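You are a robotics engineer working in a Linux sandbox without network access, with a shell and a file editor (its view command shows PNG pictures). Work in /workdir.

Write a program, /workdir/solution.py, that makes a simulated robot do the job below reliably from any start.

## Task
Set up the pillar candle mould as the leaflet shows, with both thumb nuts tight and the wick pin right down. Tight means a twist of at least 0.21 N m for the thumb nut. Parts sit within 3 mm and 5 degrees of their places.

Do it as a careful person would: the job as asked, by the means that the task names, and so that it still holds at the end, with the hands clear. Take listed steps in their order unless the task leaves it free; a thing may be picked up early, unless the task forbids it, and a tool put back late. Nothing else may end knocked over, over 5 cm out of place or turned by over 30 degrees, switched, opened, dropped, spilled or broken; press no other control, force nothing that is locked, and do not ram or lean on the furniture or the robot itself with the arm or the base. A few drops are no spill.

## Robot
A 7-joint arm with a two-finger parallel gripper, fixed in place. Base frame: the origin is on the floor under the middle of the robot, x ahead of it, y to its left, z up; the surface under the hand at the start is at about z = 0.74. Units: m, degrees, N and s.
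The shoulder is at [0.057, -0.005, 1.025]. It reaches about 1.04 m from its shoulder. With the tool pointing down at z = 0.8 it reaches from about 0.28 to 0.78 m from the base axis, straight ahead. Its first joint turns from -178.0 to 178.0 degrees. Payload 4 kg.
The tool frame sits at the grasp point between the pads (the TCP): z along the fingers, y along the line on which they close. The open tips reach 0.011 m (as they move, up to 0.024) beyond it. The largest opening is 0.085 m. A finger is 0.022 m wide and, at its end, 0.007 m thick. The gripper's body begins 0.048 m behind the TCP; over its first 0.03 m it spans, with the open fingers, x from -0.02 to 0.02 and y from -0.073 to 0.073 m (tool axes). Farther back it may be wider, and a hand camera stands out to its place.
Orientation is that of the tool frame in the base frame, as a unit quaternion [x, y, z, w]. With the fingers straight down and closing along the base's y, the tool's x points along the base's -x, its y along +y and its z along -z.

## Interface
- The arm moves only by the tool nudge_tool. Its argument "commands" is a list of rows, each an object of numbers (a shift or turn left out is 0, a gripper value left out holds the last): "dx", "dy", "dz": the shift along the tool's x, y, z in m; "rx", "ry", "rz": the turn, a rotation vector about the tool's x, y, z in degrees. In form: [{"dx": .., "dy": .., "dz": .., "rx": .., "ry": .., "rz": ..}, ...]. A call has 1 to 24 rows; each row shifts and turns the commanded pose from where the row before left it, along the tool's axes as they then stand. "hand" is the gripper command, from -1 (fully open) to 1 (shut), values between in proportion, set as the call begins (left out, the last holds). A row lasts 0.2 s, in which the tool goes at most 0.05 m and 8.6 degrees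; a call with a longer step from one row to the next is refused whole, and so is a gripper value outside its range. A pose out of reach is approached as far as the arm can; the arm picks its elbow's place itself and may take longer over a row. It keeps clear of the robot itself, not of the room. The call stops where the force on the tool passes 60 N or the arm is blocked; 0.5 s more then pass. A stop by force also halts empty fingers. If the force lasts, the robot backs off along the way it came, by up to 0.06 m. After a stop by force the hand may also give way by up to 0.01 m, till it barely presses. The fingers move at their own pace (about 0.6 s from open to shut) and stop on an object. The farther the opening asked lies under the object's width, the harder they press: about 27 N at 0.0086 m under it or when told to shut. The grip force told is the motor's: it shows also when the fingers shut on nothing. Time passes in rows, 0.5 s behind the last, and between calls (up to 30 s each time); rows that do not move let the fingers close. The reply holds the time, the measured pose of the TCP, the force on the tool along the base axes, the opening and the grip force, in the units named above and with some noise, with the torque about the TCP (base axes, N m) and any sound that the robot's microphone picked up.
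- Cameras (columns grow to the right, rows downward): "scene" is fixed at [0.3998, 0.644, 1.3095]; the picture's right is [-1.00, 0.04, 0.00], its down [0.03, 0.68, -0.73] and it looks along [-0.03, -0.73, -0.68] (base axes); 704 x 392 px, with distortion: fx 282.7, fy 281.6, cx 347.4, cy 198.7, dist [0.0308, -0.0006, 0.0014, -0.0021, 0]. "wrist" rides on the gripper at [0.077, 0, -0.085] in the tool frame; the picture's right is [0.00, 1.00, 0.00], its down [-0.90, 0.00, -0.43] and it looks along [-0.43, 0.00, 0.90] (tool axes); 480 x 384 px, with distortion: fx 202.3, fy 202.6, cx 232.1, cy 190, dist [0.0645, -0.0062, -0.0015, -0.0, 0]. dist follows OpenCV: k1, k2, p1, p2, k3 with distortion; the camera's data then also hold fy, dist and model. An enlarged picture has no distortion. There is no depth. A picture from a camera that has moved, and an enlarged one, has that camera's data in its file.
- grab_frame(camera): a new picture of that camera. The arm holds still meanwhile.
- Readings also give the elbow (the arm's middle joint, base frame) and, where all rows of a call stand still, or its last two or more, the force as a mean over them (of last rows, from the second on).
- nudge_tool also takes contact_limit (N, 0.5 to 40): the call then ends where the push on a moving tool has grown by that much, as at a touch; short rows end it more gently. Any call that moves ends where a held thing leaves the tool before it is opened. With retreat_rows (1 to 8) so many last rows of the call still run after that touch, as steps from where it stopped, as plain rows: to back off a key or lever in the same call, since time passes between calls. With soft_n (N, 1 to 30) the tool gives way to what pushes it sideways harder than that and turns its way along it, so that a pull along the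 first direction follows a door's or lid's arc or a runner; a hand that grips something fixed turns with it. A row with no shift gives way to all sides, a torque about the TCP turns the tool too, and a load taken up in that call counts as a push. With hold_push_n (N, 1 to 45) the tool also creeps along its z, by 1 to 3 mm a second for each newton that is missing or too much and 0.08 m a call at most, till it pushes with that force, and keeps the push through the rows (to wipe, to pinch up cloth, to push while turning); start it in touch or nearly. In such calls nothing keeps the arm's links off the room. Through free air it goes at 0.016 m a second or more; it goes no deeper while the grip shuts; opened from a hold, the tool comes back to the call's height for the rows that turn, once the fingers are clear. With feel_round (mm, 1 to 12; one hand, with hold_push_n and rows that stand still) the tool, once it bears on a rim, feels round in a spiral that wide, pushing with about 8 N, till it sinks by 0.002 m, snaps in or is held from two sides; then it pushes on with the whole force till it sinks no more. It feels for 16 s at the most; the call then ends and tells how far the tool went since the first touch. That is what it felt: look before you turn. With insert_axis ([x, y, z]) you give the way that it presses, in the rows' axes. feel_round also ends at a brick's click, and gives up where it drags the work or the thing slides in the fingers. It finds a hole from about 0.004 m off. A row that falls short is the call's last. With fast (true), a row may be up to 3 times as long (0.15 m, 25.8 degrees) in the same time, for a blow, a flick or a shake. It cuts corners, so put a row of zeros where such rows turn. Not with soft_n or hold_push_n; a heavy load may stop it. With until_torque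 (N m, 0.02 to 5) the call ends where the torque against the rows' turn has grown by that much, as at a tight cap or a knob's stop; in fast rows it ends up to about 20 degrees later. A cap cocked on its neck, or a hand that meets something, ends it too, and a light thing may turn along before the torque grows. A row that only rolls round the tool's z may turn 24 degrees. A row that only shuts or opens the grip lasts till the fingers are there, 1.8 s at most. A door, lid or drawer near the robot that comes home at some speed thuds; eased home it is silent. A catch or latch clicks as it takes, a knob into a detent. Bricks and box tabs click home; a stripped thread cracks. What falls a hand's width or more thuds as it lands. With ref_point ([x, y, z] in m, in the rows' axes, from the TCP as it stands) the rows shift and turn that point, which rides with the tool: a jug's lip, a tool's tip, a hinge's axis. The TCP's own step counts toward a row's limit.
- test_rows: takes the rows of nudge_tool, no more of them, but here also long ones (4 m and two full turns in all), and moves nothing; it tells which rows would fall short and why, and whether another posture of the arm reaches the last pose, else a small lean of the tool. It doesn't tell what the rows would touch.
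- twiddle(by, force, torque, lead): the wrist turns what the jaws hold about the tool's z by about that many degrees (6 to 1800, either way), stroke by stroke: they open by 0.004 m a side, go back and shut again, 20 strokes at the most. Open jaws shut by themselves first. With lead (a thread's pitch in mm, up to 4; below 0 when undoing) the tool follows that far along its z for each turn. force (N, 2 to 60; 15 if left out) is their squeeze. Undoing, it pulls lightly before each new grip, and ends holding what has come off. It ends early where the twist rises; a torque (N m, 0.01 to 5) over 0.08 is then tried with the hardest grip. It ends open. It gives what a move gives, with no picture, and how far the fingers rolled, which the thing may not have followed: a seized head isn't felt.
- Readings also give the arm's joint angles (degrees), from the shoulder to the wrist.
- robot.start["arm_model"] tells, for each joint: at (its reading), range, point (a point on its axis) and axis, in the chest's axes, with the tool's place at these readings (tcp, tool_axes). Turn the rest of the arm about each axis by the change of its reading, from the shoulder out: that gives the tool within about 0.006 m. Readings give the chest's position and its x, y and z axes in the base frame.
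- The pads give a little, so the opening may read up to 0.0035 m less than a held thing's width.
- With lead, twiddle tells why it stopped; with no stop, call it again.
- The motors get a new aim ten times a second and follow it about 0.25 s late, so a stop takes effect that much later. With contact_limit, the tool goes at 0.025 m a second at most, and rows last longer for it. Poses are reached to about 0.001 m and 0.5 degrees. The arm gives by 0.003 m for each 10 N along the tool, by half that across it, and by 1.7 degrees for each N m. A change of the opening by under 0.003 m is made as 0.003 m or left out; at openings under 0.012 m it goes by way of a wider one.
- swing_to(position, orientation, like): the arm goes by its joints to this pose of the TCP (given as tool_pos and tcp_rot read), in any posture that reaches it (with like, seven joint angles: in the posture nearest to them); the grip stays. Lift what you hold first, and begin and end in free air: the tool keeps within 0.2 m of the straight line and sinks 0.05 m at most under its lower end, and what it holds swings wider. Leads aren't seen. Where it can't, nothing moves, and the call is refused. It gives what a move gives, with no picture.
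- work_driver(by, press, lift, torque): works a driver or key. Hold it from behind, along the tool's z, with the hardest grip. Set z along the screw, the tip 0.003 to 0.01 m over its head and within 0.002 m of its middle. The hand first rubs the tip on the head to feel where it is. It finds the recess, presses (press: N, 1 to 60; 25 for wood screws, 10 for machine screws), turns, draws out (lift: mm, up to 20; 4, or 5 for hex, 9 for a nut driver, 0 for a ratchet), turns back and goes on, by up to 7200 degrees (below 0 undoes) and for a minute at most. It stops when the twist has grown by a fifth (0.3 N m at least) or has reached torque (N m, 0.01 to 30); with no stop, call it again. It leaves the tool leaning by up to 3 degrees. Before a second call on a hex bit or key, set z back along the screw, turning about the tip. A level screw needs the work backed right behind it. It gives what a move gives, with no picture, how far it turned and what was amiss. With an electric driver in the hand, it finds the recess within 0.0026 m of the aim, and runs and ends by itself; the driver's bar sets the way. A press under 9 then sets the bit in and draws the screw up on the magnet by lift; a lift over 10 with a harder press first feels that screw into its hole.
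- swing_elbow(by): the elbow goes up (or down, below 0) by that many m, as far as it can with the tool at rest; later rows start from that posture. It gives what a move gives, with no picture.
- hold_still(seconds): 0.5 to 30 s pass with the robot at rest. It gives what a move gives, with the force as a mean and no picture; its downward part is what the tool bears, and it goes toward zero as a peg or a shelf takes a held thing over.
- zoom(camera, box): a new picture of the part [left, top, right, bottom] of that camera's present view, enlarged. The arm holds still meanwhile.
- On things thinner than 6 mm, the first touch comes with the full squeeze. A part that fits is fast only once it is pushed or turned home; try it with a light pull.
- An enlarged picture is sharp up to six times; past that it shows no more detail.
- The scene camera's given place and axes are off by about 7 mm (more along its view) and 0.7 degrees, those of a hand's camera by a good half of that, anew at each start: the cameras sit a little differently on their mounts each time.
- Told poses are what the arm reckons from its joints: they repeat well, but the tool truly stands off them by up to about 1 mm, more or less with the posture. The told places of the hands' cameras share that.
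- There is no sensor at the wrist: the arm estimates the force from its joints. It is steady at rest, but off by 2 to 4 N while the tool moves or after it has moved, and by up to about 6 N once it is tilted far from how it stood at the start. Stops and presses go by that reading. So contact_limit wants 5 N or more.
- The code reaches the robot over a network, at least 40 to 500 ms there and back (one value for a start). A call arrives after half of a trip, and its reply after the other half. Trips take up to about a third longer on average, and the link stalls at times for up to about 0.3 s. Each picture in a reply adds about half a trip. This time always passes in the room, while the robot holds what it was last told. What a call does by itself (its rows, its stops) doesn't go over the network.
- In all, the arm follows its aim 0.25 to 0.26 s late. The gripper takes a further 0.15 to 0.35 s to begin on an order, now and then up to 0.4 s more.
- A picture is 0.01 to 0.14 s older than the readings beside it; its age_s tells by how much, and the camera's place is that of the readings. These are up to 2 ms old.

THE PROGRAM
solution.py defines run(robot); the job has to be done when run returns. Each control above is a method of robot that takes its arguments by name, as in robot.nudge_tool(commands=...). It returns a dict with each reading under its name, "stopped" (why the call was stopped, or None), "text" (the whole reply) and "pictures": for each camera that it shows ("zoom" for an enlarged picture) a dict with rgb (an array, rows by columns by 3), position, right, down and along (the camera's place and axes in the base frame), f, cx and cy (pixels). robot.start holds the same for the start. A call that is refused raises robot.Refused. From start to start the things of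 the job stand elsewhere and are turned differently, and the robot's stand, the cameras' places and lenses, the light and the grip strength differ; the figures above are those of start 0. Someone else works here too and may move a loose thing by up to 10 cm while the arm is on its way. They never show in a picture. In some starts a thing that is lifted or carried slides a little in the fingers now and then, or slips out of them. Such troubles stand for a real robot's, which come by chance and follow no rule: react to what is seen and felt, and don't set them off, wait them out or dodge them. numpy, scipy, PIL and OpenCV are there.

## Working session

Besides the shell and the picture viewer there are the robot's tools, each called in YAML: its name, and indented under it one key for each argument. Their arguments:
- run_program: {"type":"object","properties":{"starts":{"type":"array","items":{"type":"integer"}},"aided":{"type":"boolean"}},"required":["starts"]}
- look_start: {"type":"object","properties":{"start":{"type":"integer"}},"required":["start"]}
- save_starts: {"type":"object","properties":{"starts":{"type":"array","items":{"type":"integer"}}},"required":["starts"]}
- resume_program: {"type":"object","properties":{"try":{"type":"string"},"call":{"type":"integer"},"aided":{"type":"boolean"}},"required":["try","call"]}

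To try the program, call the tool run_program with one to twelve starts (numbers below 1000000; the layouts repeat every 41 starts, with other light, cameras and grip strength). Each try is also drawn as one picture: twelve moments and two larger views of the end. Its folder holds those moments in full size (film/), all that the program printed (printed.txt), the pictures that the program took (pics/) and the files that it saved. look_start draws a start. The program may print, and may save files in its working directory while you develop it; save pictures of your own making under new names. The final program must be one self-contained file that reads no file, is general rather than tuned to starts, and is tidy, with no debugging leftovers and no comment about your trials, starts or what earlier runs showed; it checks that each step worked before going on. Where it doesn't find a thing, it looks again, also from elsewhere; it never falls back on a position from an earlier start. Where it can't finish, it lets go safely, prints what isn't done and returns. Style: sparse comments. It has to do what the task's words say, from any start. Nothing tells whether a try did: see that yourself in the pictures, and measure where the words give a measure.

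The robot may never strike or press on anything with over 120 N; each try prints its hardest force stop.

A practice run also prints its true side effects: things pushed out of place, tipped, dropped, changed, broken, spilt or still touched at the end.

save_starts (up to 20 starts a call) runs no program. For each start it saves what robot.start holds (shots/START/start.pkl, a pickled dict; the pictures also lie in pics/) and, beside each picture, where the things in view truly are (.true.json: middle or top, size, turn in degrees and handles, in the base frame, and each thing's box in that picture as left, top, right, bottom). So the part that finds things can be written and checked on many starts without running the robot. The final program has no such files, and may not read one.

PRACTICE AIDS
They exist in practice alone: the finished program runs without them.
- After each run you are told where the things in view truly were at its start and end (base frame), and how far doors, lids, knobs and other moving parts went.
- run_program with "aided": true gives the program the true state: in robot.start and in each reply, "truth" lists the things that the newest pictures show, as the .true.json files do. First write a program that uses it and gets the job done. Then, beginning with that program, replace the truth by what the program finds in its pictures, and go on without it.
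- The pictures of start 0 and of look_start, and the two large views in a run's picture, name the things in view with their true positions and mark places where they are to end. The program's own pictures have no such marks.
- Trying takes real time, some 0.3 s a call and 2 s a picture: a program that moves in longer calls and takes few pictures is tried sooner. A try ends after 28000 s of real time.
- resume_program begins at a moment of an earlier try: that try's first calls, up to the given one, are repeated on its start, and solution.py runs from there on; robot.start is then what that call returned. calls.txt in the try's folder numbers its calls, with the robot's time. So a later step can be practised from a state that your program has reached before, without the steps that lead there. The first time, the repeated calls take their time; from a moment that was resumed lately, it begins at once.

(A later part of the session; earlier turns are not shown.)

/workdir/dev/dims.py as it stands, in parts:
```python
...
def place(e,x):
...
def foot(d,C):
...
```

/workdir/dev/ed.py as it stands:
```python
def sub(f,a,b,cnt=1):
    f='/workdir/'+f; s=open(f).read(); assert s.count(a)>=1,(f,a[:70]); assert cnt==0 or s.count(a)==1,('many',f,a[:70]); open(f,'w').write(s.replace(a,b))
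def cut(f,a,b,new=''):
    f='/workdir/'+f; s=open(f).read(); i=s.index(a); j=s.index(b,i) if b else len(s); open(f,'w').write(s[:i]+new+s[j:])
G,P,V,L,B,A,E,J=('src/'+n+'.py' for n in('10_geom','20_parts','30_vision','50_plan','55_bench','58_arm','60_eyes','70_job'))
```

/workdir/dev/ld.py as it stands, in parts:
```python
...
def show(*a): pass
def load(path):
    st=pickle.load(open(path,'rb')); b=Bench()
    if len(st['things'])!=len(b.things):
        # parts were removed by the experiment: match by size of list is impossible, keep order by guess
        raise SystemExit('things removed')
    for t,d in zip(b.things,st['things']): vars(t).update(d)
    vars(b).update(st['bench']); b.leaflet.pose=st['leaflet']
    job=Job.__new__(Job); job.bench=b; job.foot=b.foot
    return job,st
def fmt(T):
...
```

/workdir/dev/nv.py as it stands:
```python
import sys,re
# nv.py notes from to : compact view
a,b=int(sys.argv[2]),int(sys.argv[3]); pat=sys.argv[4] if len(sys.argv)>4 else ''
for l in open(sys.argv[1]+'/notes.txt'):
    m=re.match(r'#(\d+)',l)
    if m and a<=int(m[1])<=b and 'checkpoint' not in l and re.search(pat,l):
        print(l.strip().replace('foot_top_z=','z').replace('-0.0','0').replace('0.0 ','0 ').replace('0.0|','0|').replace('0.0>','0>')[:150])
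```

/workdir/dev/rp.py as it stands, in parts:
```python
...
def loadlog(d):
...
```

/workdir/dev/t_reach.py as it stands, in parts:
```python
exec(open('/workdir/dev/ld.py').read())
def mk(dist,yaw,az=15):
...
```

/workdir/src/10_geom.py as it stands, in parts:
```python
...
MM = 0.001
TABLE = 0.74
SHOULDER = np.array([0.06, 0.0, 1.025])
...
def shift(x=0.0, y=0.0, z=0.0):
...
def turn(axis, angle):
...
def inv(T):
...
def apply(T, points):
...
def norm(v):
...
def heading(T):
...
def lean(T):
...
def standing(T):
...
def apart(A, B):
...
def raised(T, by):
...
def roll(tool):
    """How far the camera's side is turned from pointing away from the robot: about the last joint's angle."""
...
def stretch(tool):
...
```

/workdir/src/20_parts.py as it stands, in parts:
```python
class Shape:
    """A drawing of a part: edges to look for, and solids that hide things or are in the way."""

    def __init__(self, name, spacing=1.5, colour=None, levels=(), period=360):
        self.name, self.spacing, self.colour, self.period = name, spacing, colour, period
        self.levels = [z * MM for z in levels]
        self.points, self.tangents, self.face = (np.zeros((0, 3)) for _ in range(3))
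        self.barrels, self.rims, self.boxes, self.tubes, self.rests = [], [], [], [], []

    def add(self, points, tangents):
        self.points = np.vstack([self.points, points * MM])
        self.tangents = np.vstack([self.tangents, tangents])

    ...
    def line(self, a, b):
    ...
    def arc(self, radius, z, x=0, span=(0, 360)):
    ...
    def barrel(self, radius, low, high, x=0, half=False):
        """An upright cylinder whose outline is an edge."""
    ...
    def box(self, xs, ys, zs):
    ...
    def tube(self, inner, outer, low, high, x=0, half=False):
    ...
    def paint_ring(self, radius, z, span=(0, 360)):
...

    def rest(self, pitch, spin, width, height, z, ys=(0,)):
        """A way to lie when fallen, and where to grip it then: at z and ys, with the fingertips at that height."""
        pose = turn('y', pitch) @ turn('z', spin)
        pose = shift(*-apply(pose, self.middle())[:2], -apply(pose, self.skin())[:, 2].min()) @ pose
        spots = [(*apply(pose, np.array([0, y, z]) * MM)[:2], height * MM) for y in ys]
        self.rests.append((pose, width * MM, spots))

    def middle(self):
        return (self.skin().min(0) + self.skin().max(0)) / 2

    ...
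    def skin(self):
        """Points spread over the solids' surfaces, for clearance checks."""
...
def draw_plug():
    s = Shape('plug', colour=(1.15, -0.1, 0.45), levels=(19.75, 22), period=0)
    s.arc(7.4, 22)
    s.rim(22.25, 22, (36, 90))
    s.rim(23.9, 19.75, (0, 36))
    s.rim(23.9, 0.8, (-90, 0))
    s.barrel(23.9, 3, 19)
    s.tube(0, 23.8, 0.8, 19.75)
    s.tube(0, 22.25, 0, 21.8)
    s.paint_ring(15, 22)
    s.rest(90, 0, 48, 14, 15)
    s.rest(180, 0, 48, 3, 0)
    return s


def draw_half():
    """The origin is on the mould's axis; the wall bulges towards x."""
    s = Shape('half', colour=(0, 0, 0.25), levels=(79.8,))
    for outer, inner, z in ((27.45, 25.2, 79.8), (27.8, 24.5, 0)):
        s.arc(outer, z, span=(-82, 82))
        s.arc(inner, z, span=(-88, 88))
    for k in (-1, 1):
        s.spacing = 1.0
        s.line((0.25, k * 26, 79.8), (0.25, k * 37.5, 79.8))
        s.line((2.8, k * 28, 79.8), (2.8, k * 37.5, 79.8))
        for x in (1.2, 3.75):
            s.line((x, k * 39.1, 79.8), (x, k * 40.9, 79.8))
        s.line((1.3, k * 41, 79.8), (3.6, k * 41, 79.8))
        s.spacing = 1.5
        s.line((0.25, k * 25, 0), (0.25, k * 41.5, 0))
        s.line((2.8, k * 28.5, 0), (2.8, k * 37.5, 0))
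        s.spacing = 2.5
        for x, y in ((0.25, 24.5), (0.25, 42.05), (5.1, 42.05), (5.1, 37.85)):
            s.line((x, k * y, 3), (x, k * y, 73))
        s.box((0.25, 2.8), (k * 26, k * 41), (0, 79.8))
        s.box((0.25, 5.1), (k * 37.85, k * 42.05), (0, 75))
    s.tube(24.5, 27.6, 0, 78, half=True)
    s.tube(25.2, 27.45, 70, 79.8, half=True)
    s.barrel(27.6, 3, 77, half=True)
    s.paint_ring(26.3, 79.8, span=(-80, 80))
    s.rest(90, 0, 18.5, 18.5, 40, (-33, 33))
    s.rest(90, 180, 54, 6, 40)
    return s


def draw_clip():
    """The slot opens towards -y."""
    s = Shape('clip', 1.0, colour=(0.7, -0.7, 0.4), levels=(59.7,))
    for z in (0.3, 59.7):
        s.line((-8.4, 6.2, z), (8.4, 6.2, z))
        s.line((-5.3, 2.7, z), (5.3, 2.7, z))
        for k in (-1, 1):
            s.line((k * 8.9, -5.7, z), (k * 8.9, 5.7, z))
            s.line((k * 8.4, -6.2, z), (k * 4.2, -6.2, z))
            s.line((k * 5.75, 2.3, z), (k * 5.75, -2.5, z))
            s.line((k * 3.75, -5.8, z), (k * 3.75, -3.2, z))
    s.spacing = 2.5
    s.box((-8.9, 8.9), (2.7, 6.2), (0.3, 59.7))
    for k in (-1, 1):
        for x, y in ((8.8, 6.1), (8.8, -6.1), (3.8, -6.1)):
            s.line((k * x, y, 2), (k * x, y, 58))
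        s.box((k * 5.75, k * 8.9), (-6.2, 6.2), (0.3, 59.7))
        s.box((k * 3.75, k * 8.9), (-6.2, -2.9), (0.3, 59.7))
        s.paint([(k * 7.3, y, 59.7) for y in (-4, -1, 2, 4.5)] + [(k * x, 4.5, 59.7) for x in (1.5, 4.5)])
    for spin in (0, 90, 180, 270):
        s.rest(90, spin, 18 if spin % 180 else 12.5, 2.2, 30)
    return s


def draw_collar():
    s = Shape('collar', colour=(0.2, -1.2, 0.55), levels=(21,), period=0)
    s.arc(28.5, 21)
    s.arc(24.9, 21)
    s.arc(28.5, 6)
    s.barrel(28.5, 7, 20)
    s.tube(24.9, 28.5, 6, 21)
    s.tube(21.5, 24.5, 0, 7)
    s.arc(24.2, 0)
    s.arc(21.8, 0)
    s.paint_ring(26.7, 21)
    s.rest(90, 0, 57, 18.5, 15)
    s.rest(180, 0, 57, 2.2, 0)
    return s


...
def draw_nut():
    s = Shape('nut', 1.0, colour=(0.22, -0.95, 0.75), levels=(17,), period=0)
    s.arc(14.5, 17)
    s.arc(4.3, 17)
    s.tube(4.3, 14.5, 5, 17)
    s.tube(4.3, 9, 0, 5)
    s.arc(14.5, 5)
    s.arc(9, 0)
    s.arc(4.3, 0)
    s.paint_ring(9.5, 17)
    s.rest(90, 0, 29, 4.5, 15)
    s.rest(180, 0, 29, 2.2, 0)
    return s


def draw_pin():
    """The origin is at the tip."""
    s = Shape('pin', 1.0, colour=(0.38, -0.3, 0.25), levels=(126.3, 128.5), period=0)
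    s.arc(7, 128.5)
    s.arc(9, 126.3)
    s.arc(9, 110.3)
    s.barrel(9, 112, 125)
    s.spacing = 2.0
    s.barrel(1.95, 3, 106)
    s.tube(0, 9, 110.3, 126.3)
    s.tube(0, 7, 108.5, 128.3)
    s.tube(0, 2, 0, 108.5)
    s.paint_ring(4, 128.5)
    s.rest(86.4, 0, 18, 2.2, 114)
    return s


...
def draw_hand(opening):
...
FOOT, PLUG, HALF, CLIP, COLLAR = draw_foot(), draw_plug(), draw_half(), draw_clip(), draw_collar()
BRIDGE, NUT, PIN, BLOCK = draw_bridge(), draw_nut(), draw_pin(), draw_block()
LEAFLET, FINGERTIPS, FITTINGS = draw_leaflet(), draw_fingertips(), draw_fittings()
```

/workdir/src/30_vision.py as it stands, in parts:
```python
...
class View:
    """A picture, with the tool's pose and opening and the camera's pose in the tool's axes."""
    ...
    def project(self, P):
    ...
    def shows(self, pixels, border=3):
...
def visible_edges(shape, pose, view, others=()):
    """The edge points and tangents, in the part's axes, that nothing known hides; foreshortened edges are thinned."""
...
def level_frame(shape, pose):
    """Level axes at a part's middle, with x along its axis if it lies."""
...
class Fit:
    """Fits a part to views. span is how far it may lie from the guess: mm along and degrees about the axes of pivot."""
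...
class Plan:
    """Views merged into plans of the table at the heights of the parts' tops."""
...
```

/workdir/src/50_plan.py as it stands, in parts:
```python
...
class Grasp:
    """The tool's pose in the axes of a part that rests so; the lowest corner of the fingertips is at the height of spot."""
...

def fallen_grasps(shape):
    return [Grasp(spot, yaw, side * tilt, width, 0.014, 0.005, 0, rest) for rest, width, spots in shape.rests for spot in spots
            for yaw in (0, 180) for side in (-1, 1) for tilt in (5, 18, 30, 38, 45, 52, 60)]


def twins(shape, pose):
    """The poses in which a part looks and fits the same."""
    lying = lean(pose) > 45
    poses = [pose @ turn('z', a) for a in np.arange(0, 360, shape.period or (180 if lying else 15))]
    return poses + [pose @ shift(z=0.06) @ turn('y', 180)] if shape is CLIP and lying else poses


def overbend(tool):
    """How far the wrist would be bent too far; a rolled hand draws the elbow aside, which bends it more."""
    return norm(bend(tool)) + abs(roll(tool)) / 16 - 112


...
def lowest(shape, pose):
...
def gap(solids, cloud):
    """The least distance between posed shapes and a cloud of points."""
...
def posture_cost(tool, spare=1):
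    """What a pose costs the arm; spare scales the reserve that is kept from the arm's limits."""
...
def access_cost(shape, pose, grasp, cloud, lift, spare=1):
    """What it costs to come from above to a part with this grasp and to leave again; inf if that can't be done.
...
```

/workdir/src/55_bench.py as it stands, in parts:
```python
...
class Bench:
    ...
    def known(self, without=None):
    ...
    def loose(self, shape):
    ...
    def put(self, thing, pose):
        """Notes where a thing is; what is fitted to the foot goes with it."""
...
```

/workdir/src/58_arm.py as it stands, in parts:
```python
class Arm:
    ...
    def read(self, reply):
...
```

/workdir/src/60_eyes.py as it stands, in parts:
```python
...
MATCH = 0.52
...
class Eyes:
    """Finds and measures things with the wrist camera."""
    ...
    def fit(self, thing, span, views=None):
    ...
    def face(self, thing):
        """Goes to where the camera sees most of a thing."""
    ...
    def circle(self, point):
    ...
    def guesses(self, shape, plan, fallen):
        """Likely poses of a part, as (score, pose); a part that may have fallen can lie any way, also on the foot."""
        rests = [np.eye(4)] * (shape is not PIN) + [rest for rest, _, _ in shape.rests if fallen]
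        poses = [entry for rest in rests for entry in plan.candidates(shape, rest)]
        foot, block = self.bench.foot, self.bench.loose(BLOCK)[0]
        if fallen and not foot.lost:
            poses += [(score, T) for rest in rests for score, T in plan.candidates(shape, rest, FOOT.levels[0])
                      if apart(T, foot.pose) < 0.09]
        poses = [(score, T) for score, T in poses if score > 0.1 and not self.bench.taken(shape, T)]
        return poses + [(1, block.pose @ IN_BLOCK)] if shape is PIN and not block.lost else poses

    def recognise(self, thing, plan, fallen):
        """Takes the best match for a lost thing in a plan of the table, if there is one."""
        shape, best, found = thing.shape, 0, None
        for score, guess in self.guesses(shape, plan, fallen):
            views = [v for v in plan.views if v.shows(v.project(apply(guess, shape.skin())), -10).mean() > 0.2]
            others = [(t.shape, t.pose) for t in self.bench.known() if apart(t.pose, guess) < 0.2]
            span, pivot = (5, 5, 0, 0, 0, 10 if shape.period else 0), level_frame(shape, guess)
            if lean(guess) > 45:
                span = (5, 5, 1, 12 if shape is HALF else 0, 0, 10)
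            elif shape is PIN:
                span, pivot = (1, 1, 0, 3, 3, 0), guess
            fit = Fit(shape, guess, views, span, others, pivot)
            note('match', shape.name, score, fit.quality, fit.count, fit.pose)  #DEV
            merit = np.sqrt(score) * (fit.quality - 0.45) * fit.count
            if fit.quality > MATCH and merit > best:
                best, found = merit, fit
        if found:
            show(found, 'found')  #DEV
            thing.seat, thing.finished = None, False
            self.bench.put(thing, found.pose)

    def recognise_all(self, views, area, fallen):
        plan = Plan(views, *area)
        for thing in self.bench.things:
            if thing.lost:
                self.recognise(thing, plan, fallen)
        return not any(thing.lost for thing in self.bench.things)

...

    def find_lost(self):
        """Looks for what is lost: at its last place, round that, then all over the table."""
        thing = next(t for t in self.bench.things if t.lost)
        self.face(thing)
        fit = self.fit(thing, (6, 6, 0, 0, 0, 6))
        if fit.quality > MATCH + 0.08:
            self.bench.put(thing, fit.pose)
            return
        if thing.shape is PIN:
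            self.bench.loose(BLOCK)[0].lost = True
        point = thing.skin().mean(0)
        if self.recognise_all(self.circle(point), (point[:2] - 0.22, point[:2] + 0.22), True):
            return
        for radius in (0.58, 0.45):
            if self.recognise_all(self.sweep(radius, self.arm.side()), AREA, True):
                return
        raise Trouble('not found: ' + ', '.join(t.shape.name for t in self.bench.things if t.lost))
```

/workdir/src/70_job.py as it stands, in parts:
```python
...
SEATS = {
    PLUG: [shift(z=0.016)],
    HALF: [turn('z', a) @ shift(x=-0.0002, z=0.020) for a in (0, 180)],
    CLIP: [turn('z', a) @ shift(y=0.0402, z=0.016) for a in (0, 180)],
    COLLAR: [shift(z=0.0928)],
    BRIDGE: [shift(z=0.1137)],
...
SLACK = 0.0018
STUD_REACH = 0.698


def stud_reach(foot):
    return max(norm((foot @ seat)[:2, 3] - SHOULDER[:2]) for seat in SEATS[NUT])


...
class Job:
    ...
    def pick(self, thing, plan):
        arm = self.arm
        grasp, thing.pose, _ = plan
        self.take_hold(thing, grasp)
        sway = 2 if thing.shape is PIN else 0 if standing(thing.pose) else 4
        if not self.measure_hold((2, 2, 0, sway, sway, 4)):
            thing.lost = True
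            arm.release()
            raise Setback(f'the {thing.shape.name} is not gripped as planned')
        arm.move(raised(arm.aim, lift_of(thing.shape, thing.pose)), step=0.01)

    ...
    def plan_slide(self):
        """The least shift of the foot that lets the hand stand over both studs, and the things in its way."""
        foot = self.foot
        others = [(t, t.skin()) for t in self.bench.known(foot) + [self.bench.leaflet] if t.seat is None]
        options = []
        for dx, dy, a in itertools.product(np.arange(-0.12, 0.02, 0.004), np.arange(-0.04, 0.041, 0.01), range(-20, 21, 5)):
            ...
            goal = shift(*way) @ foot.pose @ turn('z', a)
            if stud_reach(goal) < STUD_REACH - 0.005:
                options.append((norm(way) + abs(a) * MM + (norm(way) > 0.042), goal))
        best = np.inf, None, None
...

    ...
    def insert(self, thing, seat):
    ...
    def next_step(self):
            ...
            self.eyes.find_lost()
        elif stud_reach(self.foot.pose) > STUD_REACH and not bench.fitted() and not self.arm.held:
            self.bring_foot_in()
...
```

```bash
cd /workdir && python3 dev/nv.py runs/018_start2 110 260 'plan|TROUBLE|SETBACK|found' | uniq | head -60; echo; python3 dev/nv.py runs/018_start9 30 260 'plan|TROUBLE|SETBACK|found' | uniq | head -70
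```

```text
#114 plan pin 0
#138 o45 found pin q0.68 n766 d <1.3 0.6 0.4|0 0 -0.3> err[0.8 2.0 0.5] tilt=86 z[0.731, 0.761]
#159 o46 found block q0.85 n339 d <-0.1 0.2 0|0 0 -1.4> err[0.7 0 0.0] tilt=0 z[0.74, 0.78]
#159 plan pin inf
#159 TROUBLE the pin cannot be gripped where it is
#159 plan nut 0
#184 o52 found nut q0.75 n729 d <0.6 -0.3 0|0 0 0> err[-1.9 0.1 0.5] tilt=180 z[0.74, 0.757]
#184 plan nut inf
#184 TROUBLE the nut cannot be gripped where it is
#184 plan collar 0
#187 TROUBLE the collar is not where it was
#187 plan plug 0
#212 o60 found plug q0.84 n466 d <0 -0.2 0|0 0 0> err[-0.1 0.8 -0.2] tilt=180 z[0.74, 0.762]
#212 plan plug inf
#212 plan plug 10.1
#223 plan plug inf
#223 plan plug 6.75
#231 plan plug 6.75
#242 plan plug 3.48

#50 o18 found clip q0.84 n451 d <-0.9 0.6 0.1|0 0 0.3> err[0.2 0.3 0.3] tilt=90 z[0.74, 0.753]
#50 plan clip inf
#50 TROUBLE the clip cannot be gripped where it is
#50 plan half 0
#75 o24 found half q0.85 n1059 d <-0.9 -2.2 -0.9|-10.9 0.1 0.9> err[-0.1 -0.5 -1.3] tilt=90 z[0.732, 0.776]
#75 plan half 5.85
#86 plan half 0
#95 plan pin 0
#119 o36 found pin q0.66 n651 d <-1.8 -1.1 -0.4|0 0 2.4> err[0.5 -0.4 -0.3] tilt=86 z[0.729, 0.763]
#140 o37 found block q0.83 n312 d <-0.1 0.1 0|0 0 -1.8> err[0.4 -0.5 0.0] tilt=0 z[0.74, 0.78]
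#140 plan pin inf
#140 TROUBLE the pin cannot be gripped where it is
#140 plan nut 0
#165 o43 found nut q0.76 n1177 d <-0.1 -0.9 0|0 0 0> err[-1.0 -0.4 -2.5] tilt=169 z[0.74, 0.762]
#165 plan nut inf
#165 plan nut 7.09
#171 SETBACK the nut is not where it was
#182 o50 found nut q0.77 n1432 d <-0.5 0.3 0|0 0 0> err[-0.8 -0.8 -2.5] tilt=169 z[0.74, 0.762]
#182 plan nut inf
#182 plan nut 6.96
#188 SETBACK the nut is not where it was
#199 o57 found nut q0.75 n1432 d <-0.8 0.3 0|0 0 0> err[-0.8 -0.5 -2.5] tilt=169 z[0.74, 0.762]
#199 plan nut inf
#199 plan nut 6.98
#205 SETBACK the nut is not where it was
#216 o64 found nut q0.81 n1086 d <0 0.7 0|0 0 0> err[0.9 0.7 -2.5] tilt=169 z[0.74, 0.762]
#216 plan collar 1.25
#241 o71 found collar q0.80 n1583 d <-0.2 -0.3 0|0 0 0> err[0.7 0.3 0.5] tilt=0 z[0.74, 0.761]
#242 plan plug 0
```

```bash
cd /workdir && python3 - <<'EOF'
import sys; sys.path.insert(0,'dev')
from ed import *
sub(J,'''STUD_REACH = 0.698


def stud_reach(foot):
    return max(norm((foot @ seat)[:2, 3] - SHOULDER[:2]) for seat in SEATS[NUT])
''','''# How far from the shoulder these seats may lie: the hand has to stand upright over them, or nearly.
SEAT_REACH = {NUT: 0.698, CLIP: 0.708}


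def overreach(foot):
    return max(norm((foot @ seat)[:2, 3] - SHOULDER[:2]) - limit for shape, limit in SEAT_REACH.items() for seat in SEATS[shape])
''')
sub(J,'if stud_reach(goal) < STUD_REACH - 0.005:','if overreach(goal) < -0.005:')
sub(J,'elif stud_reach(self.foot.pose) > STUD_REACH and','elif overreach(self.foot.pose) > 0 and')
sub(J,'lets the hand stand over both studs, and','brings all seats within reach, and')
s=open('dev/ld.py').read()
s=s.replace("def load(path):","def load(path,removed=()):").replace("""    if len(st['things'])!=len(b.things):
        # parts were removed by the experiment: match by size of list is impossible, keep order by guess
        raise SystemExit('things removed')
""","""    for i in sorted(removed,reverse=True): del b.things[i]
    assert len(st['things'])==len(b.things)
""")
open('dev/ld.py','w').write(s)
EOF
cat > dev/t_why.py <<'EOF'
exec(open('/workdir/dev/ld.py').read())
def why(shape,pose,grasp,cloud,lift,spare=1):
    tool=pose@grasp.tool
    if not np.isfinite(max(posture_cost(tool,spare),posture_cost(raised(tool,lift),spare))):
        return 'posture(s%.2f r%.0f b%.0f)'%(stretch(tool),roll(tool),overbend(tool))
    hands=[draw_hand(o) for o in (grasp.width,grasp.open)]
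    lo=min(lowest(p,tool) for p in hands+[FITTINGS])
    if lo<TABLE+0.0015*spare: return 'table%.1f'%((lo-TABLE)*1000)
    c=access_cost(shape,pose,grasp,cloud,lift,spare)
    return 'ok%.1f'%c if c<np.inf else 'room'
for path,rem,shape in (('runs/018_start2/state159.pkl',(),PIN),('runs/018_start2/state184.pkl',(6,),NUT),('runs/018_start9/state050.pkl',(),CLIP)):
    job,st=load(path,rem); b=job.bench
    t=next(t for t in b.things if t.shape is shape and not standing(t.pose)); print(path,shape.name,fmt(t.pose),[(o.shape.name,round(gap([(o.shape,o.pose)],t.skin()),3)) for o in b.known(t) if apart(o.pose,t.pose)<0.12])
    cloud=b.cloud(t)
    for g in fallen_grasps(shape):
        src=[T for T in twins(shape,t.pose) if T[2,:3]@g.up>0.7]
        if src:
            from collections import Counter
            print('   tilt cost',g.cost*8,dict(Counter(why(shape,T,g,cloud,0.01) for T in src[:3])))
EOF
python3 dev/t_why.py | cut -c1-170 | head -150
```

```text
runs/018_start2/state159.pkl pin <368.4 226.3 742.4|-0.0 86.4 10.6> [('bridge', np.float64(0.004))]
   tilt cost 5.0 {'room': 1}
   tilt cost 18.0 {'room': 1}
   tilt cost 30.0 {'room': 1}
   tilt cost 38.0 {'room': 1}
   tilt cost 45.0 {'posture(s0.71 r-13 b3)': 1}
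   tilt cost 52.0 {'posture(s0.74 r-13 b24)': 1}
   tilt cost 60.0 {'posture(s0.77 r-13 b29)': 1}
   tilt cost 5.0 {'room': 1}
   tilt cost 18.0 {'room': 1}
   tilt cost 30.0 {'room': 1}
   tilt cost 38.0 {'room': 1}
   tilt cost 45.0 {'room': 1}
   tilt cost 52.0 {'room': 1}
   tilt cost 60.0 {'room': 1}
   tilt cost 5.0 {'posture(s0.46 r159 b-72)': 1}
   tilt cost 18.0 {'posture(s0.40 r155 b-92)': 1}
   tilt cost 30.0 {'posture(s0.34 r151 b-82)': 1}
   tilt cost 38.0 {'room': 1}
   tilt cost 45.0 {'room': 1}
   tilt cost 52.0 {'table-9.4': 1}
   tilt cost 60.0 {'table-28.4': 1}
   tilt cost 5.0 {'posture(s0.52 r161 b-56)': 1}
   tilt cost 18.0 {'posture(s0.59 r164 b-35)': 1}
   tilt cost 30.0 {'posture(s0.64 r165 b-15)': 1}
   tilt cost 38.0 {'posture(s0.68 r166 b-1)': 1}
   tilt cost 45.0 {'posture(s0.71 r167 b12)': 1}
   tilt cost 52.0 {'posture(s0.74 r167 b33)': 1}
   tilt cost 60.0 {'posture(s0.77 r167 b39)': 1}
runs/018_start2/state184.pkl nut <619.9 264.9 757.0|180.0 0.0 180.0> [('collar', np.float64(-0.001))]
   tilt cost 5.0 {'room': 3}
   tilt cost 18.0 {'room': 3}
   tilt cost 30.0 {'posture(s0.77 r-20 b8)': 1, 'posture(s0.75 r-32 b6)': 1, 'posture(s0.73 r-45 b-7)': 1}
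   tilt cost 38.0 {'posture(s0.81 r-19 b14)': 1, 'posture(s0.78 r-31 b11)': 1, 'posture(s0.75 r-43 b7)': 1}
   tilt cost 45.0 {'posture(s0.84 r-18 b19)': 1, 'posture(s0.81 r-30 b15)': 1, 'posture(s0.78 r-41 b10)': 1}
   tilt cost 52.0 {'posture(s0.86 r-18 b23)': 1, 'posture(s0.84 r-29 b19)': 1, 'posture(s0.80 r-40 b14)': 1}
   tilt cost 60.0 {'posture(s0.89 r-17 b29)': 1, 'posture(s0.86 r-28 b24)': 1, 'posture(s0.82 r-39 b18)': 1}
   tilt cost 5.0 {'room': 3}
   tilt cost 18.0 {'room': 3}
   tilt cost 30.0 {'room': 3}
   tilt cost 38.0 {'room': 3}
   tilt cost 45.0 {'room': 3}
   tilt cost 52.0 {'room': 3}
   tilt cost 60.0 {'room': 3}
   tilt cost 5.0 {'posture(s0.60 r153 b-54)': 1, 'room': 2}
   tilt cost 18.0 {'room': 3}
   tilt cost 30.0 {'room': 3}
   tilt cost 38.0 {'room': 3}
   tilt cost 45.0 {'room': 3}
   tilt cost 52.0 {'table-10.1': 3}
   tilt cost 60.0 {'table-29.1': 3}
   tilt cost 5.0 {'posture(s0.65 r156 b-36)': 1, 'room': 2}
   tilt cost 18.0 {'posture(s0.71 r158 b-9)': 1, 'room': 2}
   tilt cost 30.0 {'posture(s0.77 r160 b17)': 1, 'posture(s0.75 r148 b13)': 1, 'posture(s0.73 r135 b-2)': 1}
   tilt cost 38.0 {'posture(s0.81 r161 b23)': 1, 'posture(s0.78 r149 b18)': 1, 'posture(s0.75 r137 b13)': 1}
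   tilt cost 45.0 {'posture(s0.84 r162 b28)': 1, 'posture(s0.81 r150 b23)': 1, 'posture(s0.78 r139 b16)': 1}
   tilt cost 52.0 {'posture(s0.86 r162 b32)': 1, 'posture(s0.84 r151 b27)': 1, 'posture(s0.80 r140 b20)': 1}
   tilt cost 60.0 {'posture(s0.89 r163 b38)': 1, 'posture(s0.86 r152 b32)': 1, 'posture(s0.82 r141 b24)': 1}
runs/018_start9/state050.pkl clip <457.1 340.9 746.3|90.0 0.0 133.1> [('half', np.float64(0.002))]
   tilt cost 5.0 {'room': 1, 'posture(s0.53 r-178 b-63)': 1}
   tilt cost 18.0 {'room': 1, 'posture(s0.45 r-177 b-88)': 1}
   tilt cost 30.0 {'room': 1, 'posture(s0.39 r-177 b-90)': 1}
   tilt cost 38.0 {'posture(s0.76 r2 b15)': 1, 'posture(s0.35 r-176 b-73)': 1}
   tilt cost 45.0 {'posture(s0.79 r2 b20)': 1, 'posture(s0.32 r-176 b-57)': 1}
   tilt cost 52.0 {'posture(s0.82 r2 b25)': 1, 'posture(s0.30 r-176 b-40)': 1}
   tilt cost 60.0 {'posture(s0.84 r2 b31)': 1, 'posture(s0.29 r-175 b-21)': 1}
   tilt cost 5.0 {'room': 1, 'posture(s0.58 r-178 b-45)': 1}
   tilt cost 18.0 {'room': 1, 'posture(s0.66 r-178 b-21)': 1}
   tilt cost 30.0 {'room': 1, 'posture(s0.72 r-178 b6)': 1}
   tilt cost 38.0 {'room': 1, 'posture(s0.76 r-178 b26)': 1}
   tilt cost 45.0 {'room': 1, 'posture(s0.79 r-178 b31)': 1}
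   tilt cost 52.0 {'room': 1, 'posture(s0.82 r-178 b36)': 1}
   tilt cost 60.0 {'room': 1, 'posture(s0.84 r-178 b42)': 1}
   tilt cost 5.0 {'posture(s0.53 r-178 b-63)': 1, 'room': 1}
   tilt cost 18.0 {'posture(s0.45 r-177 b-88)': 1, 'room': 1}
   tilt cost 30.0 {'posture(s0.39 r-177 b-90)': 1, 'room': 1}
   tilt cost 38.0 {'posture(s0.35 r-176 b-73)': 1, 'posture(s0.76 r2 b15)': 1}
   tilt cost 45.0 {'posture(s0.32 r-176 b-57)': 1, 'posture(s0.79 r2 b20)': 1}
   tilt cost 52.0 {'posture(s0.30 r-176 b-40)': 1, 'posture(s0.82 r2 b25)': 1}
   tilt cost 60.0 {'posture(s0.29 r-175 b-21)': 1, 'posture(s0.84 r2 b31)': 1}
   tilt cost 5.0 {'posture(s0.58 r-178 b-45)': 1, 'room': 1}
   tilt cost 18.0 {'posture(s0.66 r-178 b-21)': 1, 'room': 1}
   tilt cost 30.0 {'posture(s0.72 r-178 b6)': 1, 'room': 1}
   tilt cost 38.0 {'posture(s0.76 r-178 b26)': 1, 'room': 1}
   tilt cost 45.0 {'posture(s0.79 r-178 b31)': 1, 'room': 1}
   tilt cost 52.0 {'posture(s0.82 r-178 b36)': 1, 'room': 1}
   tilt cost 60.0 {'posture(s0.84 r-178 b42)': 1, 'room': 1}
```

```bash
cd /workdir && python3 dev/nv.py runs/019_start13 0 400 'SETBACK|found|stopped stopped in row [0-9]*: [^t]' | tail -12; cat dev/calls.py; python3 - <<'EOF'
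import pickle,numpy as np
log=pickle.load(open('/workdir/runs/019_start13/log.pkl','rb'))
for i,(n,kw,r) in enumerate(log):
    if n=='nudge_tool' and r['stopped'] and 'force' not in r['stopped']:
        print(i,r['stopped'][:200],'| from',log[i-1][2]['tool_pos'],'to',r['tool_pos'],len(kw['commands']),r['gripper_width'],r.get('sound'), log[i-2][2].get('tool_pos'))
        print(r['text'][-400:])
EOF
```

```text
#25 o5 found nut q0.77 n359 d <0 0.4 0|0 0 0> err[-0.8 -1.4 0.5] tilt=0 z[0.74, 0.757]
#25 o6 found block q0.75 n309 d <-1.1 0.6 0|0 0 0.1>
#25 o7 found pin q0.78 n230 d <0.2 -0.2 0|-0.5 1.6 0> err[-1.1 -0.2 0.5] tilt=1 z[0.746, 0.875]
#25 o8 found clip q0.77 n325 d <0.3 0 0|0 0 4.6> err[1.5 0.9 0] tilt=0 z[0.74, 0.8]
#25 o9 found clip q0.62 n200 d <0.5 1.2 0|0 0 5.6> err[0.1 0 0.0] tilt=0 z[0.74, 0.8]
#25 o10 found bridge q0.87 n1076 d <-0.6 -0.4 0|0 0 -0.2> err[-1.8 1.1 0.0] tilt=0 z[0.74, 0.762]
#25 o11 found half q0.83 n879 d <1.2 0.1 0|0 0 -2.0> err[0.7 1.5 0.0] tilt=0 z[0.74, 0.82]
#25 o12 found half q0.76 n586 d <-0.2 -0.2 0|0 0 1.4> err[-0.5 -0.4 0.0] tilt=0 z[0.74, 0.82]
#88 SETBACK the half slipped out of the fingers
#99 o36 found half q0.76 n963 d <0 -1.4 0.1|-11.6 0.2 2.3> err[-0.9 -0.2 -0.2] tilt=90 z[0.732, 0.776]
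#263 SETBACK the bridge slipped out of the fingers
#274 o106 found bridge q0.87 n2088 d <0.4 -0.1 0|0 0 -0.2> err[0.3 -0.1 0.0] tilt=0 z[0.74, 0.762]
import sys,pickle,numpy as np
from scipy.spatial.transform import Rotation as R
np.set_printoptions(precision=1,suppress=True,linewidth=200)
log=pickle.load(open(sys.argv[1]+'/log.pkl','rb')); a,b=map(int,sys.argv[2:4]); prev=None
def P(r):
    T=np.eye(4); T[:3,3]=r['tool_pos']; T[:3,:3]=R.from_quat(r['tcp_rot']).as_matrix(); return T
def six(T): return np.r_[T[:3,3]*1000,R.from_matrix(T[:3,:3]).as_rotvec(degrees=True)]
for i,(n,k,r) in enumerate(log):
    if isinstance(r,str):
        if a<=i<=b: print(i,n,r)
        continue
    if 'tool_pos' not in r: continue
    if a<=i<=b and n!='zoom':
        C=np.eye(4)
        for row in k.get('commands',[]):
            D=np.eye(4); D[:3,3]=[row.get(x,0) for x in('dx','dy','dz')]; D[:3,:3]=R.from_rotvec([row.get(x,0) for x in('rx','ry','rz')],degrees=True).as_matrix(); C=C@D
        print(i,n[:5],len(k.get('commands',[])),{x:y for x,y in k.items() if x!='commands'},'cmd',six(C),'got',six(np.linalg.inv(prev)@P(r)),'F',np.array(r['force']),(r['stopped'] or '')[:20])
    prev=P(r)
88 stopped in row 8: the held thing left the tool; the commanded pose is now the measured one | from [0.4154, 0.1223, 0.8345] to [0.4152, 0.122, 0.9794] 14 0.0 None None
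.13, 0.65, -0.32]
gripper_width: 0.0
finger_force: 24.6
joint angles: [32.9, 13.1, 17.3, 105.0, -4.4, 62.2, -19.2]
elbow: [0.1451, 0.048, 1.434]
joints allow a turn about the tool's z of: [220.0, -210.0]
chest position: [0.0001, -0.0001, 1.0248]
chest axes: [[1.0, 0.0, 0.0], [0.0, 1.0, 0.0], [0.0, 0.0, 1.0]]
stopped in row 8: the held thing left the tool; the commanded pose is now the measured one
263 stopped in row 6: the held thing left the tool; the commanded pose is now the measured one | from [0.5071, 0.1589, 0.778] to [0.508, 0.1582, 0.8709] 24 0.0 None None
0.27, 0.4, -0.2]
gripper_width: 0.0
finger_force: 24.4
joint angles: [-16.6, 51.5, -65.7, 94.2, 50.0, 68.4, 57.8]
elbow: [0.369, -0.102, 1.2911]
joints allow a turn about the tool's z of: [330.0, -130.0]
chest position: [0.0001, -0.0001, 1.0248]
chest axes: [[1.0, 0.0, 0.0], [0.0, 1.0, 0.0], [0.0, 0.0, 1.0]]
stopped in row 6: the held thing left the tool; the commanded pose is now the measured one
```

```bash
cd /workdir && cat dev/rp.py && cat >> dev/ld.py <<'EOF'
def views_of(run,a,b,camera):
    log=loadlog(run); out=[]; 
    for i,(n,k,r) in enumerate(log):
        if isinstance(r,str): continue
        if 'tool_pos' in r and n!='zoom':
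            T=shift(*r['tool_pos']); T[:3,:3]=Rotation.from_quat(r['tcp_rot']).as_matrix(); op=r['gripper_width']
        if a<=i<=b and n=='zoom':
            p=dict(r['pictures']['zoom']); p['rgb']=cv2.imread(p['file'])[:,:,::-1]
            out.append(View(p,T,op,camera)); out[-1].truth=r.get('truth')
    return out
def overlay(fit,name='/workdir/dev/v.png',n=6):
    ims=[]
    for v in fit.views[:n]:
        im=v.image[:,:,::-1].astype(np.uint8).copy()
        P,_=visible_edges(fit.shape,fit.pose,v,fit.others)
        c=v.project(apply(fit.pose,fit.shape.middle())); r=int(1.6*np.ptp(v.project(apply(fit.pose,fit.shape.skin())),axis=0).max()/2)+4
        M=np.float32([[100/r,0,100-c[0]*100/r],[0,100/r,100-c[1]*100/r]]); im=cv2.warpAffine(im,M,(200,200),flags=cv2.INTER_CUBIC)
        for u in v.project(apply(fit.pose,P)): cv2.circle(im,tuple(int(round(a*16)) for a in M@[*u,1]),10,(0,255,0),-1,cv2.LINE_AA,4)
        ims.append(im)
    while len(ims)<n: ims.append(np.zeros((200,200,3),np.uint8))
    return np.hstack(ims)
EOF
tail -25 runs/018_start9/notes.txt | cut -c1-150; tail -5 runs/018_start9/calls.txt | cut -c1-100; python3 - <<'EOF'
import pickle
log=pickle.load(open('/workdir/runs/018_start9/log.pkl','rb'))
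for i in range(255,len(log)):
    r=log[i][2]
    t=[t for t in (r.get('truth') or []) if t['name']=='mould plug']
    if log[i][0]=='zoom' and t: print(i,t); break
print([ (i,l[0][:4]) for i,l in enumerate(log) if 250<i<272])
EOF
```

```text
import pickle,cv2,json,glob,numpy as np,sys,os
def loadlog(d):
    log=pickle.load(open(d+'/log.pkl','rb'))
    files=sorted((f for f in glob.glob(d+'/pics/*.png') if int(os.path.basename(f).split('_')[0])>0),key=lambda f:int(os.path.basename(f).split('_')[0]))
    k=0
    for i,(name,kw,rep) in enumerate(log):
        if isinstance(rep,str): continue
        for c,p in rep['pictures'].items():
            if i==0: p['file']=f'{d}/pics/000_{c}.png'
            elif k<len(files): p['file']=files[k]; k+=1
    return log
def rgb(p):
    p=dict(p); p['rgb']=cv2.imread(p['file'])[:,:,::-1].copy(); return p
def pics(log): return [rgb(p) for n,k,r in log[1:] if not isinstance(r,str) for p in r['pictures'].values()]
def truth(s):
    t={}
    for c in('scene','wrist'):
        for th in json.load(open(f'/workdir/shots/{s%41}/pics/000_{c}.true.json'))['things']: t[(th['name'],tuple(th['centre']))]=th
    return list(t.values())
#241 match collar 0.513 0.62 1856 <597.6 59.3 761.0|180.0 0.0 180.0>
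#241 match collar 0.187 0.234 316 <490.3 235.6 784.0|-51.3 90.0 0.0>
#241 o71 found collar q0.80 n1583 d <-0.2 -0.3 0.0|0.0 0.0 0.0> err[0.7 0.3 0.5] tilt=0 foot_top_z=[0.74, 0.761]
#241 == checkpoint
#242 o72 see collar q0.76 n346 d <-0.5 0.3 0.0|0.0 0.0 0.0> err[0.1 0.6 0.5] tilt=0 foot_top_z=[0.74, 0.761]
#242 plan plug 0
#245 o73 see plug q0.93 n134 d <-0.4 -0.9 0.0|0.0 0.0 0.0> err[0.5 0.2 0.0] tilt=0 foot_top_z=[0.74, 0.762]
#247 o74 see plug q0.71 n141 d <0.2 0.0 0.0|0.0 0.0 0.0> err[0.7 0.2 0.0] tilt=0 foot_top_z=[0.74, 0.762]
#249 down [0.1 -0.4 0.7]mm [0.2 0.6 1.8]
#250 grip 0.0461 [-0.4 0.6 -0.8]
#251 o75 held plug q0.54 n114 d <0.5 -0.0 0.0|0.0 0.0 -2.0> err[1.3 -0.3 0.0] tilt=0 foot_top_z=[0.74, 0.762]
#256 == checkpoint
#258 o76 see plug q0.03 n134 d <7.0 3.1 -0.0|0.0 0.0 0.6> err[-51.9 -16.1 39.6] tilt=143 foot_top_z=[0.733, 0.791]
#258 o77 freer plug q0.03 n135 d <7.0 3.1 0.1|0.0 0.0 0.6> err[-51.9 -16.1 39.6] tilt=143 foot_top_z=[0.733, 0.791]
#267 match plug 0.708 0.422 279 <519.0 119.6 763.5|-78.2 90.0 0.0>
#267 match plug 0.217 0.325 440 <518.8 126.3 763.7|161.8 90.0 0.0>
#267 match plug 0.187 0.245 310 <522.9 127.6 763.6|31.4 90.0 0.0>
#288 match plug 0.541 0.404 253 <518.3 120.5 763.8|-75.5 90.0 0.0>
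#288 match plug 0.108 0.182 267 <516.9 126.6 763.5|51.0 90.0 0.0>
#288 match plug 0.138 0.164 237 <529.3 133.0 779.0|-136.8 90.0 0.0>
#309 match plug 0.719 0.438 377 <519.8 119.0 763.6|-83.9 90.0 0.0>
#309 match plug 0.255 0.416 146 <519.9 122.4 763.6|-1.3 90.0 0.0>
#309 match plug 0.185 0.257 441 <519.8 121.9 763.6|-178.3 90.0 0.0>
#309 match plug 0.134 0.141 377 <519.3 135.2 779.0|-115.7 90.0 0.0>
#309 TROUBLE not found: plug
305 519.0 s zoom
306 519.1 s zoom
307 520.3 s nudge_tool
308 520.4 s zoom
309 520.4 s zoom
258 [{'name': 'mould plug', 'centre': [0.521, 0.13, 0.762], 'size': [0.048, 0.048, 0.022], 'yaw': 32.0, 'tilt': 143, 'foot_top_z': [0.733, 0.791]}]
[(251, 'zoom'), (252, 'nudg'), (253, 'nudg'), (254, 'nudg'), (255, 'nudg'), (256, 'nudg'), (257, 'nudg'), (258, 'zoom'), (259, 'nudg'), (260, 'zoom'), (261, 'zoom'), (262, 'nudg'), (263, 'zoom'), (264, 'zoom'), (265, 'nudg'), (266, 'zoom'), (267, 'zoom'), (268, 'nudg'), (269, 'zoom'), (270, 'zoom'), (271, 'nudg')]
```

```bash
cd /workdir && python3 - <<'EOF'
import sys; sys.path.insert(0,'dev')
from ed import *
cut(P,'    def rest(self, pitch','    def middle(self)','''    def rest(self, pitch, spin, *grips):
        """A way to lie when fallen. A grip is a point's y and z, the fingertips' height, the width and the hand's heading."""
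        pose = turn('y', pitch) @ turn('z', spin)
        pose = shift(*-apply(pose, self.middle())[:2], -apply(pose, self.skin())[:, 2].min()) @ pose
        self.rests.append((pose, [((*apply(pose, np.array([0, y, z]) * MM)[:2], height * MM), width * MM, yaw)
                                  for y, z, height, width, yaw in grips]))

''')
sub(P,'''    s.rest(90, 0, 48, 14, 15)
    s.rest(180, 0, 48, 3, 0)
''','''    s.rest(90, 0, (0, 15, 14, 48, 0))
    s.rest(180, 0, (0, 0, 3, 48, 0))
''')
cut(P,'    for outer, inner, z in ((27.45','def draw_clip','''    for z in (0.2, 79.8):
        s.arc(27.45, z, span=(-82, 82))
        s.arc(25.2, z, span=(-88, 88))
    for k in (-1, 1):
        s.spacing = 1.0
        for z in (0.2, 79.8):
            s.line((0.25, k * 26, z), (0.25, k * 37.5, z))
            s.line((2.8, k * 28, z), (2.8, k * 37.5, z))
            for x in (1.2, 3.75):
                s.line((x, k * 39.1, z), (x, k * 40.9, z))
            s.line((1.3, k * 41, z), (3.6, k * 41, z))
        s.spacing = 2.5
        for x, y in ((0.25, 24.5), (0.25, 42.05), (5.1, 42.05), (5.1, 37.85)):
            s.line((x, k * y, 7), (x, k * y, 73))
        s.box((0.25, 2.8), (k * 26, k * 41), (0, 79.8))
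        s.box((0.25, 5.1), (k * 37.85, k * 42.05), (5, 75))
    s.tube(24.5, 27.6, 2, 78, half=True)
    s.tube(25.2, 27.45, 0, 79.8, half=True)
    s.barrel(27.6, 3, 77, half=True)
    s.paint_ring(26.3, 79.8, span=(-80, 80))
    s.rest(90, 0, (-33, 40, 18.5, 18.5, 0), (33, 40, 18.5, 18.5, 0))
    s.rest(90, 180, (0, 40, 6, 54, 0))
    s.flip = shift(z=0.08) @ turn('x', 180)
    return s


''')
sub(P,'''        s.rest(90, spin, 18 if spin % 180 else 12.5, 2.2, 30)
''','''        s.rest(90, spin, (0, 30, 2.2, 18 if spin % 180 else 12.5, 0), (0, 30, 2.2, 60, 90))
    s.flip = shift(z=0.06) @ turn('y', 180)
''')
sub(P,'''    s.rest(90, 0, 57, 18.5, 15)
    s.rest(180, 0, 57, 2.2, 0)
''','''    s.rest(90, 0, (0, 15, 18.5, 57, 0))
    s.rest(180, 0, (0, 0, 2.2, 57, 0))
''')
sub(P,'''    s.rest(90, 0, 29, 4.5, 15)
    s.rest(180, 0, 29, 2.2, 0)
''','''    s.rest(90, 0, (0, 15, 4.5, 29, 0))
    s.rest(180, 0, (0, 0, 2.2, 29, 0))
''')
sub(P,'s.rest(86.4, 0, 18, 2.2, 114)','s.rest(86.4, 0, (0, 114, 2.2, 18, 0), (0, 85, 2.2, 4, 0))')
sub(P,'self.barrels, self.rims, self.boxes, self.tubes, self.rests = [], [], [], [], []','''self.barrels, self.rims, self.boxes, self.tubes, self.rests = [], [], [], [], []
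        self.flip = np.eye(4)''')
sub(P,'''"""A drawing of a part: edges to look for, and solids that hide things or are in the way."""''','''"""A drawing of a part: edges to look for, and solids that hide things or are in the way.

    It looks the same when turned by its period (0: by any angle) and, if its two ends are alike, after its flip.
    """''')
cut(L,'def fallen_grasps','def overbend','''def fallen_grasps(shape):
    return [Grasp(spot, yaw + back, side * tilt, width, 0.014, 0.005, 4 * index, rest)
            for rest, grips in shape.rests for index, (spot, width, yaw) in enumerate(grips)
            for back in (0, 180) for side in (-1, 1) for tilt in (5, 18, 30, 38, 45, 52, 60)]


def twins(shape, pose):
    """The poses in which a part looks and fits the same."""
    return [pose @ turn('z', a) for a in np.arange(0, 360, shape.period or (180 if lean(pose) > 45 else 15))]


''')
sub(J,'for rest, _, _ in shape.rests if','for rest, _ in shape.rests if')
sub(J,"sway = 2 if thing.shape is PIN else 0 if standing(thing.pose) else 4","sway = 4 if lean(thing.pose) > 3 else 2 if thing.shape is PIN else 0")
sub(E,'for rest, _, _ in shape.rests if','for rest, _ in shape.rests if')
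cut(E,'    def recognise(self, thing','    def recognise_all','''    def match(self, shape, guess, plan, span, pivot=None):
        views = [v for v in plan.views if v.shows(v.project(apply(guess, shape.skin())), -10).mean() > 0.2]
        others = [(t.shape, t.pose) for t in self.bench.known() if apart(t.pose, guess) < 0.2]
        fit = Fit(shape, guess, views, span, others, level_frame(shape, guess) if pivot is None else pivot)
        note('match', shape.name, fit.quality, fit.count, fit.pose)  #DEV
        return fit

    def match_level(self, shape, guess, plan):
        if lean(guess) > 45:
            return self.match(shape, guess, plan, (5, 5, 1, 12 if shape is HALF else 0, 0, 10))
        if shape is PIN:
            return self.match(shape, guess, plan, (1, 1, 0, 3, 3, 0), guess)
        return self.match(shape, guess, plan, (5, 5, 0, 0, 0, 10 if shape.period else 0))

    def match_leaning(self, shape, guess, plan):
        """The best fit of a part that may lean on something, any way round a level guess."""
        frame = level_frame(shape, guess)
        starts = [frame @ turn('z', a) @ turn('x', 25) @ turn('z', -a) @ inv(frame) @ guess for a in range(0, 360, 60)]
        fits = [self.match(shape, raised(T, lowest(shape, guess) - lowest(shape, T)), plan, (8, 8, 5, 14, 14, 14))
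                for T in starts + [guess]]
        return self.match(shape, max(fits, key=lambda fit: fit.quality).pose, plan, (3, 3, 3, 8, 8, 8))

    def recognise(self, thing, plan, fallen):
        """Takes the best match for a lost thing in a plan of the table, if there is one."""
        shape = thing.shape
        matches = [(score, self.match_level(shape, guess, plan)) for score, guess in self.guesses(shape, plan, fallen)]
        if not matches:
            return
        score, found = max(matches, key=lambda m: np.sqrt(m[0]) * (m[1].quality - 0.45) * m[1].count * (m[1].quality > MATCH)
                           + m[0] * 1e-3)
        if fallen and shape.rests and not (shape is PIN and standing(found.pose)):
            leaning = self.match_leaning(shape, found.pose, plan)
            if leaning.quality > max(found.quality, MATCH) + 0.05:
                found = leaning
        if found.quality > MATCH:
            show(found, 'found')  #DEV
            thing.seat, thing.finished = None, False
            self.bench.put(thing, found.pose if thing.pose is None or lean(found.pose) < 45 else
                           min(found.pose, found.pose @ shape.flip, key=lambda T: apart(T, thing.pose)))

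''')
cut(E,'    def find_lost','        point = thing.skin()','''    def revisit(self, thing):
        """Looks whether a thing is still at its last place."""
        self.face(thing)
        fit = self.fit(thing, (6, 6, 0, 0, 0, 6))
        thing.lost = fit.quality < MATCH + 0.08
        if not thing.lost:
            self.bench.put(thing, fit.pose)

    def find_lost(self):
        """Looks for what is lost: at its last place, round that, then all over the table."""
        thing = next(t for t in self.bench.things if t.lost)
        self.revisit(thing)
        if not thing.lost:
            return
        if thing.shape is PIN:
            self.revisit(self.bench.loose(BLOCK)[0])
''')
EOF
cat > dev/t_lean.py <<'EOF'
exec(open('/workdir/dev/ld.py').read())
def note(*a): print('  ',*[fmt(v) if isinstance(v,np.ndarray) else round(v,2) if isinstance(v,float) else v for v in a])
rows=[]
for run,state,rem,a,b,shape in (('runs/018_start9',256,(6,7),259,267,PLUG),('runs/018_start9',154,(6,7),157,165,NUT),('runs/018_start2',95,(),1,0,None)):
    if shape is None: continue
    job,st=load(f'{run}/state{state:03d}.pkl',rem); e=Eyes.__new__(Eyes); e.bench=job.bench
    views=views_of(run,a,b,st['camera']); t=next(t for t in job.bench.things if t.lost); p=t.skin().mean(0)
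    def show(fit,tag): rows.append(overlay(fit)); print('FOUND',fit.quality,fmt(fit.pose),np.degrees(np.arccos(fit.pose[2,2])),apply(fit.pose,fit.shape.middle()))
    t0=time.time(); e.recognise(t,Plan(views,p[:2]-0.22,p[:2]+0.22),True); print(time.time()-t0,[x for x in views[0].truth if t.shape.name in x['name']])
cv2.imwrite('dev/v.png',np.vstack(rows))
EOF
python3 dev/t_lean.py
```

```text
   match plug 0.42 279 <519.0 119.6 763.5|-78.2 90.0 0.0>
   match plug 0.33 440 <518.8 126.3 763.7|161.8 90.0 0.0>
   match plug 0.24 310 <522.9 127.6 763.6|31.4 90.0 0.0>
   match plug 0.6 409 <518.8 114.3 768.4|138.1 60.9 -143.2>
   match plug 0.85 460 <519.8 122.9 767.8|171.5 39.8 -111.7>
   match plug 0.89 454 <519.8 123.3 767.6|-168.7 38.0 -82.0>
   match plug 0.6 416 <518.6 114.3 768.3|-127.2 53.3 -39.9>
   match plug 0.47 444 <520.2 120.8 752.7|-9.9 46.4 72.6>
   match plug 0.46 455 <519.5 121.0 752.1|21.1 41.9 111.8>
   match plug 0.59 419 <517.2 114.8 768.2|171.0 68.1 -115.4>
   match plug 0.9 450 <519.8 123.7 767.4|-169.3 35.8 -82.1>
FOUND 0.9011165402629512 <519.8 123.7 767.4|-169.3 35.8 -82.1> 142.82483770345132 [0.52096127 0.13024798 0.75872999]
8.854569911956787 [{'name': 'mould plug', 'centre': [0.521, 0.13, 0.762], 'size': [0.048, 0.048, 0.022], 'yaw': 32.0, 'tilt': 143, 'foot_top_z': [0.733, 0.791]}]
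   match nut 0.7 903 <472.7 267.4 740.0|0.0 0.0 0.0>
   match nut 0.33 613 <470.9 347.2 740.0|0.0 0.0 0.0>
   match nut 0.22 574 <490.7 370.1 740.0|0.0 0.0 0.0>
   match nut 0.32 623 <482.4 268.7 754.7|-179.3 90.0 0.0>
   match nut 0.39 389 <476.2 346.9 754.2|-131.9 90.0 0.0>
   match nut 0.4 377 <489.6 359.3 754.2|-131.2 90.0 0.0>
   match nut 0.35 361 <502.3 371.7 754.3|-133.7 90.0 0.0>
   match nut 0.76 1177 <473.0 267.4 757.0|180.0 0.0 180.0>
   match nut 0.23 791 <468.4 349.1 757.0|180.0 0.0 180.0>
   match nut 0.2 649 <492.4 376.4 757.0|180.0 0.0 180.0>
   match nut 0.48 885 <473.1 267.0 755.4|0.0 0.0 0.0>
   match nut 0.36 623 <482.0 268.3 769.8|172.5 90.0 0.0>
   match nut 0.54 1151 <473.0 267.0 772.4|180.0 0.0 180.0>
   match nut 0.78 1173 <473.3 267.6 757.2|-177.5 -3.0 179.5>
   match nut 0.78 1175 <473.2 267.6 757.3|-177.8 -2.3 178.9>
   match nut 0.78 1171 <473.2 267.5 757.2|-178.6 -2.2 -179.2>
   match nut 0.78 1162 <473.3 267.4 757.3|179.7 -3.4 -179.1>
   match nut 0.78 1175 <473.4 267.5 757.0|-178.8 -4.3 -177.2>
   match nut 0.78 1179 <473.5 267.6 757.0|-178.2 -5.4 -177.8>
   match nut 0.79 1177 <473.4 267.5 756.6|-178.3 -3.7 179.9>
   match nut 0.78 1183 <473.5 267.5 756.6|-178.1 -4.5 179.7>
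FOUND 0.7646759728469428 <473.0 267.4 757.0|180.0 0.0 180.0> 180.0 [0.47297495 0.2673874  0.7485    ]
13.471929788589478 [{'name': 'thumb nut', 'centre': [0.472, 0.267, 0.751], 'size': [0.03, 0.029, 0.017], 'yaw': 99.0, 'tilt': 169, 'foot_top_z': [0.74, 0.762]}, {'name': 'thumb nut', 'centre': [0.436, 0.019, 0.748], 'size': [0.03, 0.029, 0.017], 'yaw': -151.0, 'tilt': 0, 'foot_top_z': [0.74, 0.757]}]<string>:1215: UserWarning: Gimbal lock detected. Setting third angle to zero since it is not possible to uniquely determine all angles.
```

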